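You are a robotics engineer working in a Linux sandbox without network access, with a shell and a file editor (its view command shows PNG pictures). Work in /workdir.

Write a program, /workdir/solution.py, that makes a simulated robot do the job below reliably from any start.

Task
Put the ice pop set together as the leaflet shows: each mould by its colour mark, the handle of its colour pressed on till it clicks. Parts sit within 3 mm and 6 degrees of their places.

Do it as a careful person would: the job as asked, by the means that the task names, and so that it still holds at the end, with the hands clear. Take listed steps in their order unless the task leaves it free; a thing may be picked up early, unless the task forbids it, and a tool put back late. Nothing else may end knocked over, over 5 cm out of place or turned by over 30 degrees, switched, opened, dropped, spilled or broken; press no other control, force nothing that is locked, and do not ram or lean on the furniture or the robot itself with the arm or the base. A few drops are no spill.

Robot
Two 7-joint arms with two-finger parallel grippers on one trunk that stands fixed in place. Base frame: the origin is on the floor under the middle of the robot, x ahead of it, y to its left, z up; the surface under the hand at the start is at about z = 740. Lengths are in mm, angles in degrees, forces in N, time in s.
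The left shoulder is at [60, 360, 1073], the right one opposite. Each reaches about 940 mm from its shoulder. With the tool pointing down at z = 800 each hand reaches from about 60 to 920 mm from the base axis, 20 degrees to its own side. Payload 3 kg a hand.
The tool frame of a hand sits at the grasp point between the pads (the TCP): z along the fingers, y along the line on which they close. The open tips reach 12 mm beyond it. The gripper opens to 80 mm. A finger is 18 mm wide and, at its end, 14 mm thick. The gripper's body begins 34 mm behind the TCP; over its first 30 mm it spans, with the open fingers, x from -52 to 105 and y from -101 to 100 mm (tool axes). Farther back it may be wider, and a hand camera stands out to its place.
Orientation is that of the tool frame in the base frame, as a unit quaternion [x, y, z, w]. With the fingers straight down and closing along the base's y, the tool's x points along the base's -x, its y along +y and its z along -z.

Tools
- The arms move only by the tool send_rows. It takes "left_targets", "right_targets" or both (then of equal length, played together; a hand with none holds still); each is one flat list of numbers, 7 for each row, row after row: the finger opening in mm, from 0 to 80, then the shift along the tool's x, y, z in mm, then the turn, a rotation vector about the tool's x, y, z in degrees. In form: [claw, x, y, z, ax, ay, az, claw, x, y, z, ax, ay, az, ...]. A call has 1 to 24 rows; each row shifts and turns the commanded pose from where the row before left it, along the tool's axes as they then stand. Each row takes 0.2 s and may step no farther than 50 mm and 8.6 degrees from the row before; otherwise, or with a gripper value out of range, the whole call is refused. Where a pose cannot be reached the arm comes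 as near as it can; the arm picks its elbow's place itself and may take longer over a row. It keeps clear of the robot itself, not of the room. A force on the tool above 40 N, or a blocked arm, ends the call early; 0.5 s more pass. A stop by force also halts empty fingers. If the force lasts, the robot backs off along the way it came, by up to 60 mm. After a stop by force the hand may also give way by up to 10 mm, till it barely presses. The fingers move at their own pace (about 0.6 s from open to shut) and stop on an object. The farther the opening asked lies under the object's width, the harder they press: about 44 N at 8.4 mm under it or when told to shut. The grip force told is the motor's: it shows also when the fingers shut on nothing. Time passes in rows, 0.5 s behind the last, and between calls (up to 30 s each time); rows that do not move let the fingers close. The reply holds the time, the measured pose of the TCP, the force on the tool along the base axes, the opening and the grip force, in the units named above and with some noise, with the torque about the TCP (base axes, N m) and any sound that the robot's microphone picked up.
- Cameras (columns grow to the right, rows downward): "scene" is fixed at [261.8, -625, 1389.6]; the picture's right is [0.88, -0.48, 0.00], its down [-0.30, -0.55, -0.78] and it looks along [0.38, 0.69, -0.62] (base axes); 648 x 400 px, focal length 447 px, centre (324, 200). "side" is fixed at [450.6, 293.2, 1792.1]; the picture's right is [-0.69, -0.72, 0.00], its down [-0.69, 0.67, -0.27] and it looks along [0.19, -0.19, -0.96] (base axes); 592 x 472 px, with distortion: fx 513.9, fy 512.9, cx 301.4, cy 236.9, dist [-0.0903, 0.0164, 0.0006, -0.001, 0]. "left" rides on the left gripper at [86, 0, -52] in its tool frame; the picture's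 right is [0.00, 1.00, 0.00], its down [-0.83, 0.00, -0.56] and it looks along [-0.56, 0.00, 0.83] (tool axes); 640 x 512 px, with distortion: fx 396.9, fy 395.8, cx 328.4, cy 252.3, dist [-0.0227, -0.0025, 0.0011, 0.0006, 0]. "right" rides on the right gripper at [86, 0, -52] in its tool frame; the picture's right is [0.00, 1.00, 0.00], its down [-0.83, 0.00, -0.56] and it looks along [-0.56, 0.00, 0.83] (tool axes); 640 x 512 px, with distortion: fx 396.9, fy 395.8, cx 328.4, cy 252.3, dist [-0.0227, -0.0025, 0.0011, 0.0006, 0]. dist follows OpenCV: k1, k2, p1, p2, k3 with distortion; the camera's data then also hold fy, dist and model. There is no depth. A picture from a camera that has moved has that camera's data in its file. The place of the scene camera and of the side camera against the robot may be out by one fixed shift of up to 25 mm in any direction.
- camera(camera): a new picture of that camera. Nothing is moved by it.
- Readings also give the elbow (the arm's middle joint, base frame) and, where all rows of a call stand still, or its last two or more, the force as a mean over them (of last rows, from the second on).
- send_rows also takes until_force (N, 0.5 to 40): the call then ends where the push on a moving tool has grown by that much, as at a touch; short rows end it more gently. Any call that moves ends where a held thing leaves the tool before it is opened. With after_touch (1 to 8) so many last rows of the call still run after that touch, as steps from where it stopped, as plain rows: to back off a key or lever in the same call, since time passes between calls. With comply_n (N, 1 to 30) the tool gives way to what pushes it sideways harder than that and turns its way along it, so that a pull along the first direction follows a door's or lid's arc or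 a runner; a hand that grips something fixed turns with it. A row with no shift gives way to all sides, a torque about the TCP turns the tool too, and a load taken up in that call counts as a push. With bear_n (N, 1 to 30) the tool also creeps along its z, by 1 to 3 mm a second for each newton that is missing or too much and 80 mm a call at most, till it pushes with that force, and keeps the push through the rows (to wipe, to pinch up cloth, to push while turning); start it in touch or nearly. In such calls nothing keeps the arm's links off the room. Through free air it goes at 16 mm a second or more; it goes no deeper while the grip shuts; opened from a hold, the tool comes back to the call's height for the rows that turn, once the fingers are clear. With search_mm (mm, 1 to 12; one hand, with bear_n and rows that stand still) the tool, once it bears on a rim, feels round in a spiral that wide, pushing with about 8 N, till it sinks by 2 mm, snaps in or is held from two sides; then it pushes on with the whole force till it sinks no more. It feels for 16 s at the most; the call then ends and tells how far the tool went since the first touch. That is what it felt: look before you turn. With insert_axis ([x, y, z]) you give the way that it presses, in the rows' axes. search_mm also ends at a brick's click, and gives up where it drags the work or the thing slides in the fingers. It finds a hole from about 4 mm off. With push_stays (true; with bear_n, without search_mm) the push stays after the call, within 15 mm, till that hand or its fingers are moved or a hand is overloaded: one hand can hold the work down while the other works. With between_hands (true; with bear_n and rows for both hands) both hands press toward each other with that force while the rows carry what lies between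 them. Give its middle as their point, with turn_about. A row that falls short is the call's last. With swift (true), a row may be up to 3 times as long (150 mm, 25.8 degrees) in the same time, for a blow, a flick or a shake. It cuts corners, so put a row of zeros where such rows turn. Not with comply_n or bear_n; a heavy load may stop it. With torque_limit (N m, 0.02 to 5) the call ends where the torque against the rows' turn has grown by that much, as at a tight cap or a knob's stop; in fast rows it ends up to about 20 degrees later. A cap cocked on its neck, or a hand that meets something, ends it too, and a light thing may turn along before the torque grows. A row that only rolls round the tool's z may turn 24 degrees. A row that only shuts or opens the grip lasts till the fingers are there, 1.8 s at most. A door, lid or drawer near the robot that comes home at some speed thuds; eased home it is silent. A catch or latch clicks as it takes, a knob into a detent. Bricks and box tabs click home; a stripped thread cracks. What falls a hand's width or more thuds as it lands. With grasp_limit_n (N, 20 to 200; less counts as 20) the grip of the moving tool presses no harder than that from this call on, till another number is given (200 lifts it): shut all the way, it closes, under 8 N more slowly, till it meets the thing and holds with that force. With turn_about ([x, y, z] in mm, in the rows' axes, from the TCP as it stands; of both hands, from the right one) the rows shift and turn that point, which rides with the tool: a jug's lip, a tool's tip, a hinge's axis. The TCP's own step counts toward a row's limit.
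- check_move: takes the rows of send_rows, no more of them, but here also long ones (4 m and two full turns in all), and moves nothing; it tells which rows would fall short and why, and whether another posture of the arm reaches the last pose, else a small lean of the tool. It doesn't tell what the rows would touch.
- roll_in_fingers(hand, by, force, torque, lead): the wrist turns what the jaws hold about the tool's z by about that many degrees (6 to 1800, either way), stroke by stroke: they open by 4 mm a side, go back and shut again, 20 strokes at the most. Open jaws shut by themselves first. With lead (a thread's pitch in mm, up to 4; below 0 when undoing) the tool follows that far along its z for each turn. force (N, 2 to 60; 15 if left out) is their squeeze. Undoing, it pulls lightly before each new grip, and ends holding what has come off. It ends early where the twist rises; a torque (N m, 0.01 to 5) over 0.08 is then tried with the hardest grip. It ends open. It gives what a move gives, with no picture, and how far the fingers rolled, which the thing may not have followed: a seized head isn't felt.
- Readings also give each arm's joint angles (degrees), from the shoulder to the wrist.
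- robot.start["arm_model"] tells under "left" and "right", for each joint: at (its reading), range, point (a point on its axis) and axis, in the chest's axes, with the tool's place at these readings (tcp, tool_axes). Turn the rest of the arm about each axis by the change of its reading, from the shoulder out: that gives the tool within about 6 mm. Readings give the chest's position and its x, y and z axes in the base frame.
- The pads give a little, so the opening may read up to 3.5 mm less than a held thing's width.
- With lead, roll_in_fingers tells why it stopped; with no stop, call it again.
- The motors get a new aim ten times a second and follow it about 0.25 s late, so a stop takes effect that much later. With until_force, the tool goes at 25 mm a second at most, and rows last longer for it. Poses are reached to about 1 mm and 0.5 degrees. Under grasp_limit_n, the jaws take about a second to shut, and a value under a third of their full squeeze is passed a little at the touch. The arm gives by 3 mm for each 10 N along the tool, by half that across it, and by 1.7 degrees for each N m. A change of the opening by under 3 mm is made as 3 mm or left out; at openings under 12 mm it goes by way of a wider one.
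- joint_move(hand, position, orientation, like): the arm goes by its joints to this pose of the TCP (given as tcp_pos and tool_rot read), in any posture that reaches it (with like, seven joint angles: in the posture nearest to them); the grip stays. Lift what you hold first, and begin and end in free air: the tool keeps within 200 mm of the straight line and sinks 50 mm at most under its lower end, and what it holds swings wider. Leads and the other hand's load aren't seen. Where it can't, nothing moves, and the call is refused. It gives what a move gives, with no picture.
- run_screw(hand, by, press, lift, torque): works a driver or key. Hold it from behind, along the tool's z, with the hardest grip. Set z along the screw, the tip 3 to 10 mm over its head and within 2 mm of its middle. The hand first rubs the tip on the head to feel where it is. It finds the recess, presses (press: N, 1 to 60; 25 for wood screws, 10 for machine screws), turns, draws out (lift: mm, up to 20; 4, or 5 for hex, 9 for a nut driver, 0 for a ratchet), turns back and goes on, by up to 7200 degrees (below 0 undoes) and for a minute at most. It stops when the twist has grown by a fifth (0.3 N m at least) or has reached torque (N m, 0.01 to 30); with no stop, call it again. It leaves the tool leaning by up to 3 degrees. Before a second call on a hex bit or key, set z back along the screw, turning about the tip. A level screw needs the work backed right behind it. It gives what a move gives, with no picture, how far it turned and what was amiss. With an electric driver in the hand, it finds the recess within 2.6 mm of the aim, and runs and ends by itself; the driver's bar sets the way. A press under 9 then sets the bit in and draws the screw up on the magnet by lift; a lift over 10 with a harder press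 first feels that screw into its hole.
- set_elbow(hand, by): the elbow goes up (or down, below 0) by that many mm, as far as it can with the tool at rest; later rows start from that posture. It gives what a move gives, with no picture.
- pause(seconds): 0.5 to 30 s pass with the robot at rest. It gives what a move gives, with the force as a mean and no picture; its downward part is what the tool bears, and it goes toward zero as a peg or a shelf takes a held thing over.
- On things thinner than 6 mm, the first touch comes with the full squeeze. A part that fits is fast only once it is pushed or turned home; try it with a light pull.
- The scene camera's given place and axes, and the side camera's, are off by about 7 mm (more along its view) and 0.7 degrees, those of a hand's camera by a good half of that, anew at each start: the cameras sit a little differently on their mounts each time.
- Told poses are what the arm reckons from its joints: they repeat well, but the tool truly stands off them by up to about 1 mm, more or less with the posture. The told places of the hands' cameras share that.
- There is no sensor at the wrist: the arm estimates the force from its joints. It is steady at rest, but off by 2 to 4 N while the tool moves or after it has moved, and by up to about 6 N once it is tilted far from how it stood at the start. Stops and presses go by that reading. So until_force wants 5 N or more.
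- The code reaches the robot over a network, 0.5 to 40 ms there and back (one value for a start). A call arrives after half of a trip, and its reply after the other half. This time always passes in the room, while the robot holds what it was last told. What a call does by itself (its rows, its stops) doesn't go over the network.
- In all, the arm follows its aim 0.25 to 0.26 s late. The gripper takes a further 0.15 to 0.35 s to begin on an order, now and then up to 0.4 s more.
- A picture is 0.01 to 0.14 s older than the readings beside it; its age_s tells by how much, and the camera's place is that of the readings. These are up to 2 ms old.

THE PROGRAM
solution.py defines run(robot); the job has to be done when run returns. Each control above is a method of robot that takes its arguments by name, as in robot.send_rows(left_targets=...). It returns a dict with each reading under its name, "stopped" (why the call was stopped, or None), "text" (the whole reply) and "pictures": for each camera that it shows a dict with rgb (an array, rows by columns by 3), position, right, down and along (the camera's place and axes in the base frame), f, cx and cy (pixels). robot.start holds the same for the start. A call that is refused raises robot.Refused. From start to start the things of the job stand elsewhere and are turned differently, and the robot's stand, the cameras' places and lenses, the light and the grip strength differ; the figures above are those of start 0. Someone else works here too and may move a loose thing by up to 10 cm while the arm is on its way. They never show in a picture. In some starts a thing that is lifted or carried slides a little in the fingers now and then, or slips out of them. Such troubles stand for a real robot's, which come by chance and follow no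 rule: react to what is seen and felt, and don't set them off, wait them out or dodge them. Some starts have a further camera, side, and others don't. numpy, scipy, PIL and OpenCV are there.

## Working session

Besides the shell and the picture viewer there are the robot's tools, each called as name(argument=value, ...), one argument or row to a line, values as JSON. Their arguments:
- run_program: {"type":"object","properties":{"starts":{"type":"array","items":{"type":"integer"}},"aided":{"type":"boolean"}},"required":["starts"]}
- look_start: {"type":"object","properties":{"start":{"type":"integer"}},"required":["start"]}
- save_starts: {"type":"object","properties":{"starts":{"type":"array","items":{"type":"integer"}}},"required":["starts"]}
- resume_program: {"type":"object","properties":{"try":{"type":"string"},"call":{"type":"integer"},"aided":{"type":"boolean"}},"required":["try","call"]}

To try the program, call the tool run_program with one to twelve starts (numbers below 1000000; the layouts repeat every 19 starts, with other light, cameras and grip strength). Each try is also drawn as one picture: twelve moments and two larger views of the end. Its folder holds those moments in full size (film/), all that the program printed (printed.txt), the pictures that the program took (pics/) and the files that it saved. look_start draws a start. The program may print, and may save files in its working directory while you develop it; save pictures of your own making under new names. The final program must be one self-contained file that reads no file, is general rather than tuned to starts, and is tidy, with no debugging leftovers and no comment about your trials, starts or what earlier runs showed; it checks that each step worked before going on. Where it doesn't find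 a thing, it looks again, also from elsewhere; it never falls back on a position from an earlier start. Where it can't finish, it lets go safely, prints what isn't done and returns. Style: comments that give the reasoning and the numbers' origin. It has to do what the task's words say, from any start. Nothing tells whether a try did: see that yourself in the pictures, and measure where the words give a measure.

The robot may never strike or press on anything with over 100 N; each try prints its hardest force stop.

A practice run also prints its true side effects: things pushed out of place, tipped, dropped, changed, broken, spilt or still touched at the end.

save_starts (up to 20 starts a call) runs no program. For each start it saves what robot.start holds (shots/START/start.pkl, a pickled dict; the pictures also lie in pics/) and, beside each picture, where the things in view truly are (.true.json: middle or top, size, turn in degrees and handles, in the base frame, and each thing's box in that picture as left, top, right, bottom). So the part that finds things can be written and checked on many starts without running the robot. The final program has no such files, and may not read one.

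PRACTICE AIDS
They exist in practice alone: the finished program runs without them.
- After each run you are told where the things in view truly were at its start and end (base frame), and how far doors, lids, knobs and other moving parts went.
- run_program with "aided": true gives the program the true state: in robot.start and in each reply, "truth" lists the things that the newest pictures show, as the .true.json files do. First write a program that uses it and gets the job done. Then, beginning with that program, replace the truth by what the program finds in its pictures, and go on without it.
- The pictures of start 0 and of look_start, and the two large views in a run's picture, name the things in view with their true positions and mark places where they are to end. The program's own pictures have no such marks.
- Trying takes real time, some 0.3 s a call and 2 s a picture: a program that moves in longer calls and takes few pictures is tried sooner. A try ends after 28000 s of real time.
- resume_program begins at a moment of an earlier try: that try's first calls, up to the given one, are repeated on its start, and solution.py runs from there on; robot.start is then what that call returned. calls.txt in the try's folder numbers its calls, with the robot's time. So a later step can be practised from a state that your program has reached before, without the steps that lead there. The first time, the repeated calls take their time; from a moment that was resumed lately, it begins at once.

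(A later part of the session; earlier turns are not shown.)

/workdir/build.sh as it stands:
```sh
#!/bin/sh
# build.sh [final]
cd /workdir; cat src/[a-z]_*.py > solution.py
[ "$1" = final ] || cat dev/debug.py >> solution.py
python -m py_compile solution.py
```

```bash
cd /workdir && cat src/h_*.py
```

```text
# ---------------------------------------------------------------------------------------------
# The job
# ---------------------------------------------------------------------------------------------

# From 340 mm a hand camera covers about 500 x 400 mm, so these spots cover the table with overlap.
SWEEP = np.array([[x, y, TABLE + 30] for x in (730, 480) for y in (50, -250, 350, -420, 560)], float)
# A handle clicks on at about 20 N. The harder second push stays under the arm's limit of 40 N.
PUSHES = (27., 34.)
# Its plug finds the mouth from up to 1.7 mm off, so these spots round the aim leave no gap.
FEELING_SPOTS = [(0, 0), (2, 0), (-2, 0), (0, 2), (0, -2), (2, 2), (-2, -2), (2, -2), (-2, 2)]
# Rows this short keep a stop at a force from coming late.
FEELING_STEP = 1.3


class Job:
    def __init__(self, robot):
        readings, self.world = dict(robot.start), World()
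        self.hands = self.left, self.right = [Hand(robot, readings, self.world, side) for side in ('left', 'right')]
        self.left.other, self.right.other = self.right, self.left

    # Looking ---------------------------------------------------------------------------------

    def look_at(self, points, distance, earlier=(), hands=None, roll=False):
        """Take a picture of the points with the hand that does it best, an empty one if it can."""
        plans = [plan for hand in hands or self.hands for plan in plan_looks(hand, np.atleast_2d(points), distance, earlier, roll)]
        for _, hand, tool, posture in sorted(plans, key=lambda plan: plan[0]):
            hand.other.park()
            if hand.route(posture):
                hand.travel(tool, posture, opening=80)
                return hand.photo()
        raise Trouble('no camera gets there')

    def add_look(self, views, points, distance, hands=None):
        """Add a picture from yet another side to the views. Returns whether one could be taken."""
        try:
            views.append(self.look_at(points, distance, views[-3:], hands))
        except Trouble:
            return False
        return True

    def learn_stand(self, hand):
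        """Find the stand with this hand's camera, and from three views of it that camera's mount."""
        world = self.world
        for spot in SWEEP if world.stand is None else [world.stand[:3, 3] + [0, 0, STAND_HEIGHT], *SWEEP]:
            views = []
            if not self.add_look(views, spot, 380, [hand]):
                continue
            stand, share = world.fit_stand(views, spot_stand(views))
            if share < .5:
                continue
            for distance in (290, 310):
                views.append(self.look_at(moved(stand, MARKS), distance, views, [hand], roll=True))
            sights = [Sight(view, 'any', view.robot) for view in views]
            stand = calibrate(hand.camera, world.fit_stand(views, stand)[0], sights)
            holes = read_marks(stand, sights)
            if holes and world.fit_stand(views, stand)[1] > .7:
                world.stand, world.holes = stand, holes
                return
        raise Trouble('the stand was not found')

    def learn_drainer(self):
        """Find the drainer, and look at it from the front and from its far end, where handles may hide."""
        world, views = self.world, []
        for spot in SWEEP[[1, 6, 3, 8, 1, 0]]:
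            if not self.add_look(views, spot, 360, [self.right]):
                continue
            rough, share = world.fit_drainer(views, spot_drainer(world.views, world.stand))
            if len(views) < 2 or share < .4:
                continue
            if world.unseen:
                world.drainer = rough
            for offset in ([-80, 0, 15], [0, -125, 15]):
                self.add_look(views, rough[:3, 3] + offset, 280, [self.right])
            guesses = rough, spot_drainer(world.views, world.stand)
            drainer, share = max((world.fit_drainer(views, guess) for guess in guesses), key=lambda fit: fit[1])
            if share > .5:
                world.drainer = drainer
                return
        raise Trouble('the drainer was not found')

    def survey(self):
        """Learn the cameras, the fixtures and the parts. The first picture of each camera is of the stand."""
        world = self.world
        self.learn_stand(self.left)
        views = []
        for _ in range(2):
            self.add_look(views, SWEEP[2] + [-40, 50, 0], 350, [self.left])
        self.learn_stand(self.right)
        self.learn_drainer()
        world.leaflet = spot_leaflet(world.views, world.fixtures())
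        for part in world.parts:
            part.near = SWEEP[2 if part.shape is MOULD else 1]
            clue = world.locate(part)
            part.near = part.near if clue is None else clue
        for part in world.parts:
            if part.pose is None:
                self.find(part)
        world.lay_tray()
        world.unseen = []

    def find(self, part, thorough=True):
        """Look for a part: where it was last, then wherever a picture hints at it, then all over the table."""
        world, views = self.world, []
        clue = world.locate(part)
        start = part.near if clue is None else clue
        start = np.r_[start[:2], min(start[2], TABLE + 60)]
        spots = [start] * 3 + thorough * 2 * list(SWEEP[np.argsort(norm(SWEEP - start, axis=1))])
        clues = []
        while spots and (part.pose is None or part.doubted):
            spot = spots.pop(0)
            if part.pose is not None and norm(spot - part.pose[:3, 3]) < 30:
                points = moved(part.pose, part.shape.points[:30])
            else:
                points = spot
            if not self.add_look(views, points, 300 if len(views) < 3 else 340):
                continue
            clue = world.locate(part)
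            if clue is not None and all(norm(clue - other) > 30 for other in clues):
                clues.append(clue)
                spots[:0] = [clue] * 2
        if part.doubted:
            part.pose, part.doubted, part.done = None, False, False

    def follow_stand(self):
        """Find the stand anew with what is seated in it. It is taken to have turned by less than 90 degrees."""
        world, views = self.world, []
        for _ in range(4):
            if self.add_look(views, moved(world.stand, MARKS), 380) and len(views) > 1:
                spotted = spot_stand(views) @ np.array([turn(), turn(z=180)])
                guesses = world.stand, spotted[apart(world.stand, spotted)[1].argmin()]
                stand, share = max((world.fit_stand(views, guess) for guess in guesses), key=lambda fit: fit[1])
                if share > .6:
                    return world.set_stand(stand)
        raise Trouble('the stand was not found again')

    def look_again(self):
        """Clear up every doubt with new pictures before an arm goes near anything. A part that is
        not where it was may have gone along with its rack, or may have pushed it."""
        world = self.world
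        doubted = [part for part in world.parts if part.doubted]
        if doubted:
            world.views = []
        if world.stand_doubted or any(part.done for part in doubted):
            world.stand_doubted = False
            self.follow_stand()
        if any(part.shape is HANDLE and not part.done for part in doubted):
            self.learn_drainer()
        for part in world.parts:
            if part.doubted:
                self.find(part, thorough=False)

    def measure_grasp(self, hand, views, slack, least=FAIR_FIT):
        """Find how the held part sits between the pads. Returns whether the fit scored over `least`."""
        part, tool = hand.part, hand.pose
        sights = [self.world.sight(view, part, slack) for view in views]
        # The first view is the hand's own: it grazes the part's sides, where gloss hides the true edge.
        sights[0].weight *= .4
        # The pads keep it centred and square; it can slide along them and swing about their line.
        guesses = [tool @ twist([x, 0, z, 0, swing, 0]) @ inv(hand.grasp) for x, z, swing in (
            (0, 0, 0), (0, 6, 0), (6, 0, 0), (-6, 0, 0), (0, -6, 0), (0, 0, 15), (0, 0, -15), (0, 0, 35), (0, 0, -35))]
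        pose, score = best_fit(part.shape, guesses, sights, reach=18, spread=(6, 1.5, 6, .7, 12, .7), pivot=tool)
        if score < least:
            found = best_fit(part.shape, coarse_poses(part.shape, hand.part_pose[:3, 3], sights), sights, reach=15)
            pose, score = max((pose, score), found, key=lambda fit: fit[1])
        if score > least:
            hand.grasp = inv(pose) @ tool
            for view in views:
                view.loads = [(part, pose)]
        return score > least

    def check_grasp(self, hand):
        """One view tells the swing badly, so it changes the grasp only for a clearly better fit."""
        view = hand.photo()
        sight = self.world.sight(view, hand.part, slack=1.5)
        score = best_fit(hand.part.shape, [hand.part_pose], [sight], reach=14, spread=[.3] * 6)[1]
        if score < FAIR_FIT:
            self.measure_grasp(hand, [view], slack=.5, least=max(FAIR_FIT, score + .15))

    # Handling --------------------------------------------------------------------------------

    def grip(self, hand, tool, width):
        """Go in from the standoff and shut the jaws; back out again unless they meet the expected width."""
        start, opening = hand.aim, hand.order
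        if hand.creep(tool):
            hand.jaws(0)
            # The pads give by up to 3.5 mm, and a part gripped askew reads a little wider.
            if max(1.2, width - 4.5) < hand.opening < width + 5:
                return True
            hand.jaws(opening)
        hand.line(start)
        return False

    def pick(self, part):
        world = self.world
        plan = plan_pick(self.hands, part)
        if plan is None:
            raise DeadEnd(f'no hand finds a way to take the {part}')
        hand = plan.hand
        part.failures.append(('pick', hand, plan.grasp))
        hand.other.park()
        hand.travel(part.pose @ plan.grasp @ shift(z=-STANDOFF), plan.posture, plan.opening)
        view = hand.photo()
        pose, score = best_fit(part.shape, [part.pose], [world.sight(view, part, slack=.5)], reach=14, spread=(2, 2, 1.5, 2, 2, 2),
                               pivot=shift(*part.pose[:3, 3]))
        part.doubted = score < FAIR_FIT or change(pose, part.pose) > 8
        if any(other.doubted for other in world.parts):
            if not part.doubted:
                part.failures.pop()
            raise Trouble(f'things are not where they were near the {part}')
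        part.pose = pose
        # The closer look may have moved the grasp toward the table: stay back by as much as it takes.
        tools = pose @ plan.grasp @ twist(np.outer(-np.arange(4.), [0, 0, 1, 0, 0, 0]))
        room = swept(tools, gripper(plan.width, plan.opening), pick_obstacles(hand, part), BACKWARDS)
        back = np.minimum(room, 2).argmax()
        grasp = plan.square @ shift(z=-back)
        ways, cost = way_out(part, tools[back], grasp, plan.width, hand.obstacles(without=part))
        if room[back] < -.5 or np.isinf(cost):
            raise Trouble(f'there is too little room round the {part}')
        gripped = self.grip(hand, tools[back], plan.width)
        world.forget(part, pose[:3, 3])
        if not gripped:
            part.pose, part.doubted = pose, True
            raise Trouble(f'the {hand.side} hand missed the {part}')
        hand.part, hand.grasp, part.clicked = part, grasp, False
        tool = hand.aim
        for way in ways:
            hand.line(way @ tool, step=10)
        part.failures.pop()
        self.check_grasp(hand)

    def hand_over(self, giver, meeting):
        taker, part, take = giver.other, giver.part, meeting.take
        part.failures.append(('take', taker, take.pose))
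        taker.park()
        giver.travel(meeting.pose @ giver.grasp, meeting.holding)
        taker.travel(meeting.pose @ take.pose @ shift(z=-STANDOFF), meeting.coming, take.width + PLAY)
        giver.check_hold()
        views = [giver.photo(), taker.photo()]
        # The taker's own view says best where the part is for its fingers.
        views[1].firmness = np.eye(3) * 10
        if not self.measure_grasp(giver, views, slack=1.5):
            raise Trouble(f'the {part} is not seen clearly in the {giver.side} hand')
        pose = giver.part_pose
        room = swept((pose @ take.pose)[None], gripper(take.width, take.width + PLAY), giver.pose @ gripper(giver.opening), BACKWARDS)
        if room[0] < 1 or change(pose, meeting.pose) > 25:
            raise Trouble(f'the {part} has slid in the {giver.side} hand')
        taker.line(pose @ take.pose @ shift(z=-40))
        if not self.grip(taker, pose @ take.pose, take.width):
            raise Trouble(f'the {taker.side} hand missed the {part}')
        taker.part, taker.grasp, giver.part = part, take.pose, None
        giver.jaws(giver.opening + PLAY)
        giver.line(giver.aim @ shift(z=-STANDOFF))
        taker.check_hold()
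        part.failures.pop()
        self.check_grasp(taker)

    def enter(self, hand, tool):
        """Feel the handle's plug into the mould with light touches. Returns whether it is in."""
        if not hand.creep(shift(z=9) @ tool):
            return False
        for aside in FEELING_SPOTS:
            # The move is reckoned from the measured pose, which takes out the arm's lag of up to 1.5 mm.
            hand.line(shift(*self.world.stand[:2, :2] @ aside, 9) @ tool @ inv(hand.pose) @ hand.aim)
            hand.line(shift(z=-18) @ hand.aim, step=FEELING_STEP, until_force=TOUCH)
            # The rim stops the plug 6 mm above its seat, the catch 1 mm above it.
            if hand.pose[2, 3] < tool[2, 3] + 3.3:
                return True
            hand.line(shift(z=4) @ hand.aim)
        return False

    def press(self, hand, tool):
        """Push the handle down on its mould until it is heard to click; the push is taken off after."""
        hand.snapped = False
        for push in PUSHES if self.enter(hand, tool) else ():
            if not hand.snapped:
                # The arm gives about 0.55 mm for each N.
                hand.line(shift(z=-22) @ hand.aim, step=FEELING_STEP, until_force=push)
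                hand.line(hand.pose)
        return hand.snapped

    def line_up(self, hand, release):
        """Over the stand, measure stand and held part in the same pictures, so that the errors of
        the arms drop out. Returns the hands that look on."""
        world, onlookers = self.world, [hand]
        watch = plan_watch(hand, world.stand @ release @ hand.grasp)
        if watch:
            hand.other.travel(*watch, opening=80)
            hand.check_hold()
            onlookers.append(hand.other)
        views = [onlooker.photo() for onlooker in onlookers]
        stand, share = world.fit_stand(views, world.stand, anchor=True)
        world.stand_doubted = share < .5
        if world.stand_doubted or any(part.doubted for part in world.parts):
            raise Trouble('things are not where they were at the stand')
        world.set_stand(stand)
        if watch and not self.measure_grasp(hand, views, slack=1.5):
            raise Trouble(f'the {hand.part} is not seen clearly in the {hand.side} hand')
        return onlookers

    def place(self, hand, release, posture):
        world, part = self.world, hand.part
        shape = part.shape
        part.failures.append(('place', hand, hand.grasp))
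        hand.other.park()
        above = shift(z=shape.hover - (release[2, 3] - STAND_HEIGHT - shape.seat))
        hand.travel(above @ world.stand @ release @ hand.grasp, posture)
        planned = hand.part_pose
        onlookers = self.line_up(hand, release)
        tool = world.stand @ release @ hand.grasp
        room = swept(tool[None], gripper(hand.opening, hand.opening + RELEASE), world.boxes(), UPWARDS)[0]
        if room < .5 or change(planned, hand.part_pose) > 15:
            part.failures.pop()
            raise Trouble(f'the {part} has slid in the {hand.side} hand')
        hover = above @ tool
        hand.line(hover)
        if not hand.is_at(hover):
            raise Trouble(f'the {hand.side} arm cannot hold the {part} upright over its place')
        if shape is MOULD:
            # From 40 mm above its seat it is through the stand's top, and a touch does not matter.
            placed = hand.creep(tool) or hand.part_pose[2, 3] - world.seat(part)[2, 3] < 40
        else:
            placed = part.clicked = self.press(hand, tool)
        if not placed:
            hand.line(hover)
            raise Trouble(f'the {part} did not go home')
        hand.part = None
        world.forget(part, world.seat(part)[:3, 3])
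        part.pose = world.seat(part)
        hand.jaws(hand.opening + RELEASE)
        hand.line(hover)
        hand.jaws(80)
        sights = [world.sight(onlooker.photo(), part) for onlooker in onlookers]
        pose, score = best_fit(shape, [part.pose], sights, spread=(2, 2, 6, 3, 3, 3))
        if score > FAIR_FIT:
            world.rest(part, pose)
        if not part.done:
            part.doubted = True
            raise Trouble(f'the {part} is not seen in its place')

    def put_down(self, hand):
        """Lay the held part on a free place of the table."""
        tool, posture = plan_put_down(hand)
        hand.other.park()
        hand.travel(shift(z=80) @ tool, posture)
        hand.creep(tool)
        self.world.forget(hand.part, hand.part_pose[:3, 3])
        hand.part = None
        hand.jaws(hand.opening + PLAY)
        hand.line(shift(z=80) @ tool)

    # The whole -------------------------------------------------------------------------------

    def step(self, part):
        """Do the next thing that brings the part nearer to its place."""
        for hand in self.hands:
            hand.check_hold()
        self.look_again()
        hand = next((hand for hand in self.hands if hand.part), None)
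        if hand and hand.part is not part:
            self.put_down(hand)
        elif hand:
            (cost,), (release,), (posture,) = plan_placing(hand, part, hand.grasp[None], np.array([hand.opening]))
            meeting = plan_hand_over(hand, cost) if cost > 1.5 else None
            if meeting:
                self.hand_over(hand, meeting)
            elif np.isfinite(cost):
                self.place(hand, release, posture)
            else:
                self.put_down(hand)
        elif part.pose is None:
            self.find(part)
            if part.pose is None:
                raise DeadEnd(f'the {part} was not found')
        elif not part.done:
            self.pick(part)

    def attempt(self, action, *arguments):
        """Run an action and tell of its trouble. Returns whether it is worth going on."""
        try:
            action(*arguments)
        except Trouble as trouble:
            print(f'Trouble: {trouble}.')
            return not isinstance(trouble, DeadEnd)
        return True

    def install(self, part):
        # Without trouble a part takes up to four steps; the rest leaves room for several slips.
        for _ in range(24):
            if (part.done and not part.doubted) or not self.attempt(self.step, part):
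                return

    def review(self):
        """Look at the stand from two sides; what is not seen in its place is sought again."""
        views = []
        for _ in range(2):
            self.add_look(views, self.world.stand[:3, 3] + [0, 0, 100], 330)
        self.look_again()

    def withdraw(self, hand):
        hand.check_hold()
        if hand.part:
            self.put_down(hand)
        hand.park()

    def work(self):
        """Go through the parts in the leaflet's order, and again for those that are not in place."""
        world = self.world
        for _ in range(3):
            if world.unseen:
                self.attempt(self.survey)
            if not world.unseen:
                for part in world.parts:
                    mould = world.parts[COLOURS.index(part.colour)]
                    if part is mould or mould.done:
                        self.install(part)
                self.attempt(self.review)
            # A second go clears the hands that met trouble on the first.
            for hand in self.hands * 2:
                self.attempt(self.withdraw, hand)
            if all(part.done for part in world.parts):
                return


def run(robot):
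    job = Job(robot)
    job.work()
    missing = [str(part) for part in job.world.parts if not part.done]
    print('Not in place: ' + ', '.join(missing) + '.' if missing else 'All moulds are in and all handles clicked on.')
```

```bash
cd /workdir && cat dev/debug.py; cat dev/sum.sh; OMP_NUM_THREADS=1 timeout 560 python dev/fake.py 008_start104 2>&1 | tail -30
```

```text
# ======================= development only =======================
import pickle,time,traceback
np.set_printoptions(suppress=True,precision=1,linewidth=220)
LOG=open('log.txt','w');REC=[];STATE={'clock':0,'n':0,'truth':{},'t0':time.time()}
def log(*a): print('[%4d %6.1f %4.0f]'%(STATE['n'],STATE['clock'],time.time()-STATE['t0']),*a,file=LOG,flush=True)
def _desc(g,w=0): return 'w%.0f p%s lean%.0f'%(w,g[:3,3].round(0),np.degrees(np.arccos(np.clip(-g[2,2],-1,1))))
def _err(part,pose):
    t=STATE['truth'].get(f'{part.colour} ice pop {part.shape.name}')
    if t is None or pose is None: return ''
    return 'TRUE-err %s tilt %.0f/%d'%(pose[:3,3]-t['centre'],np.degrees(np.arccos(np.clip(pose[2,2],-1,1))),t['tilt'])
class _Spy:
    def __init__(s,r): s.r=r;s.start=r.start;s.Refused=r.Refused;s.note(r.start)
    def note(s,o):
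        for t in o.get('truth') or []:
            STATE.setdefault('first',{}).setdefault(t['name'],t)
            old=STATE['truth'].get(t['name']);STATE['truth'][t['name']]=t
            if old and 'pop mould' not in t['name'] and 'pop handle' not in t['name'] and norm(np.subtract(old['centre'],t['centre']))>1.5: log('TRUE-moved',t['name'],old['centre'],t['centre'],old['yaw'],t['yaw'])
    def __getattr__(s,n):
        def f(**a):
            STATE['n']+=1
            try: o=getattr(s.r,n)(**a)
            except s.r.Refused as e: REC.append((n,str(e)));log('REFUSED',n,e);raise
            STATE['clock']=o.get('clock',STATE['clock']);s.note(o)
            REC.append((n,{k:({c:{x:y for x,y in p.items() if x!='rgb'} for c,p in v.items()} if k=='pictures' else v) for k,v in o.items()}))
            heard=[l for l in o['text'].splitlines() if 'heard' in l]
            if o['stopped'] or heard: log('   ..',n,[k for k in a if 'targets' in k] or a.get('hand'),'stopped:',(o['stopped'] or '')[:75],heard,o.get('left_contact_force'),o.get('right_contact_force'))
            return o
        return f
def _wrap(cls,name,before=None,after=None):
    f=getattr(cls,name) if cls else globals()[name]
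    def g(*a,**k):
        try: before and before(*a,**k)
        except Exception as e: log('WRAP Error',name,e)
        r=f(*a,**k)
        try: after and after(r,*a,**k)
        except Exception as e: log('WRAP Error',name,e)
        return r
    setattr(cls,name,g) if cls else globals().__setitem__(name,g)
_print=print
def print(*a,**k):
    if 'file' not in k: log('PRINT',*a)
    if 'file' in k or not str(a[0]).startswith('Trouble'): _print(*a,**k)
_wrap(None,'best_fit',after=lambda r,sh,g,s,**k: (STATE.__setitem__('fit',r),log('      fit',sh.name,'views',len(s),'score %.2f'%r[1],'moved %.1f'%change(r[0],g[0]) if r[0] is not None else '')))
_wrap(World,'rest',after=lambda r,w,p,T: log('   rest',p,T[:3,3],'done' if p.done else '',_err(p,T),'off seat %s'%untwist(inv(w.seat(p))@T) if norm(w.seat(p)[:3,3]-T[:3,3])<30 else ''))
_wrap(World,'add',before=lambda w,v: STATE.__setitem__('d',[p for p in w.parts if p.doubted]),after=lambda r,w,v: [log('   DOUBT',p,_err(p,p.pose)) for p in w.parts if p.doubted and p not in STATE['d']])
_wrap(Job,'follow_stand',before=lambda j: log('FOLLOW_STAND'))
_wrap(Job,'learn_drainer',before=lambda j: log('LEARN_DRAINER'))
_wrap(Hand,'route',before=lambda h,g: STATE.__setitem__('rt',time.process_time()),after=lambda r,h,g: (r is None or time.process_time()-STATE['rt']>2.5) and log('      ROUTE',h.side,r and len(r),'%.1f s'%(time.process_time()-STATE['rt'])))
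_wrap(World,'fit_stand',after=lambda r,w,v,s,**k: log('      stand share %.2f'%r[1],untwist(inv(s)@r[0]),'TRUE-err %s'%(r[0][:2,3]-STATE['truth']['ice pop stand']['centre'][:2]) if 'ice pop stand' in STATE['truth'] else ''))
_wrap(World,'fit_drainer',after=lambda r,w,v,s: log('      drainer share %.2f'%r[1],r[0][:2,3]))
_wrap(None,'calibrate',after=lambda r,c,*a: log('   camera error',c.error.round(2).tolist()))
_wrap(None,'plan_pick',after=lambda r,h,p: r and log('PICK',p,r.hand.side,_desc(r.square,r.width),'skew %.0f'%apart(r.square,r.grasp)[1],'cost %.1f'%r.cost))
_wrap(Job,'hand_over',before=lambda j,g,m: log('HANDOVER',g.part,'to',g.other.side,_desc(m.take.pose,m.take.width),'at',m.pose[:3,3]))
_wrap(Job,'place',before=lambda j,h,r,q: log('PLACE',h.part,h.side,_desc(h.grasp,h.opening),'gap %.0f'%(r[2,3]-70-h.part.shape.seat)))
_wrap(None,'way_out',after=lambda r,*a: __import__('sys')._getframe(2).f_code.co_name=='pick' and log('   way out',r[0][0][:3,3],'cost %.1f'%r[1]))
_wrap(Job,'put_down',before=lambda j,h: log('PUTDOWN',h.part))
_wrap(Job,'find',before=lambda j,p,**k: log('FIND',p,p.near))
_wrap(Job,'grip',after=lambda r,j,h,t,w: log('   grip',r,'opening %.1f of %.0f'%(h.opening,w),'force',h.read('finger_force'),'at',untwist(inv(t)@h.pose),'F',h.read('contact_force')))
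_wrap(Job,'enter',before=lambda j,h,t: STATE.__setitem__('en',STATE['n']),after=lambda r,j,h,t: log('   enter',r,'calls',STATE['n']-STATE['en'],'height %.1f'%(h.pose[2,3]-t[2,3])))
_wrap(Job,'press',after=lambda r,j,h,t: log('   press',r,untwist(inv(t)@h.pose)))
_wrap(Job,'measure_grasp',before=lambda j,h,*a,**k: STATE.__setitem__('g',h.grasp),after=lambda r,j,h,*a,**k: log('   grasp',r,h.side,'change',untwist(inv(h.grasp)@STATE['g']),_err(h.part,h.part_pose)))
_wrap(None,'plan_watch',after=lambda r,h,l: log('   watch',None if r is None else ((r[0]@HAND_CAMERA)[:3,3],(r[0]@HAND_CAMERA)[:3,2].round(2).tolist(),'along jaws %.2f'%((r[0]@HAND_CAMERA)[:3,2]@h.pose[:3,1]))))
_wrap(Job,'check_grasp',after=lambda r,j,h: log('   held',h.side,_err(h.part,h.part_pose)))
_wrap(Hand,'photo',after=lambda r,h: log('      photo',h.side))
_wrap(Hand,'travel',after=lambda r,h,T,q,*a,**k: (np.abs(h.joints-q).max()>8 or apart(h.pose,T)[0]>2) and log('      travel off',h.side,h.joints-q,untwist(inv(T)@h.pose)))
_run=run
def run(robot):
    try: _run(_Spy(robot))
    except Exception: log(traceback.format_exc());_print(traceback.format_exc()[-600:])
    finally:
        log('END');pickle.dump(({k:v for k,v in robot.start.items() if k!='pictures'},REC),open('rec.pkl','wb'))
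SNAP=[]
def _snap(view,h):
    import inspect
    w=h.world
    SNAP.append(dict(n=STATE['n'],side=h.side,error=h.camera.error.copy(),gains=h.camera.gains,robot=view.robot,tool=h.pose,opening=h.opening,
        why=[f.function for f in inspect.stack() if f.function in('pick','place','hand_over','find','survey','put_down','review')],
        loads=[(str(p),T) for p,T in view.loads],parts=[(str(p),p.pose,p.done) for p in w.parts],held=str(h.part),
        stand=w.stand,drainer=w.drainer,leaflet=w.leaflet,holes=w.holes,tray=w.tray,truth=dict(STATE['truth']),
        pic=REC[-1][1]['pictures'][h.side]))
_wrap(Hand,'photo',after=_snap)
_run2=run
def run(robot):
    try: _run2(robot)
    finally: pickle.dump(SNAP,open('snap.pkl','wb'))
#!/bin/sh
# sum.sh RUNPREFIX : troubles of each try
for d in runs/$1*; do echo "== $d $(tail -1 $d/log.txt | cut -c1-18) handovers $(grep -c HANDOVER $d/log.txt) finds $(grep -c FIND $d/log.txt)"; grep -E 'PRINT|ROUTE.*None|DOUBT|PUTDOWN|REFUSED|TRUE-moved|Traceback|Error|travel off' $d/log.txt | sed -e 's/PRINT Trouble: //' | awk '{sub(/ +[0-9.]+ +[0-9]+\]/,"]"); print}' | cut -c1-130 | head -${2:-14}; done
All moulds are in and all handles clicked on.
in place: 12
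```

```bash
cd /workdir && grep -E 'enter|press|PRINT' /tmp/fake/log.txt | head -30; cp -r src dev/src_v11; ./build.sh
```

```text
[ 240  240.0   97]    enter True calls 4 height -0.0
[ 240  240.0   97]    press True [-0.  0.  0.  0.  0.  0.]
[ 271  271.0  106]    enter True calls 4 height -0.0
[ 271  271.0  106]    press True [-0.  0.  0. -0. -0. -0.]
[ 302  302.0  115]    enter True calls 4 height -0.0
[ 302  302.0  115]    press True [0. 0. 0. 0. 0. 0.]
[ 336  336.0  126] PRINT Trouble: the right hand missed the purple handle.
[ 352  352.0  132] PRINT Trouble: the right hand missed the purple handle.
[ 384  384.0  141]    enter True calls 4 height -0.0
[ 384  384.0  141]    press True [ 0.  0.  0. -0.  0. -0.]
[ 414  414.0  151]    enter True calls 4 height -0.0
[ 414  414.0  151]    press True [ 0.  0.  0.  0. -0. -0.]
[ 464  464.0  163]    enter True calls 4 height -1.3
[ 464  464.0  163]    press True [ 0.   0.   1.3 -0.   0.   0. ]
[ 481  481.0  166] PRINT All moulds are in and all handles clicked on.
```

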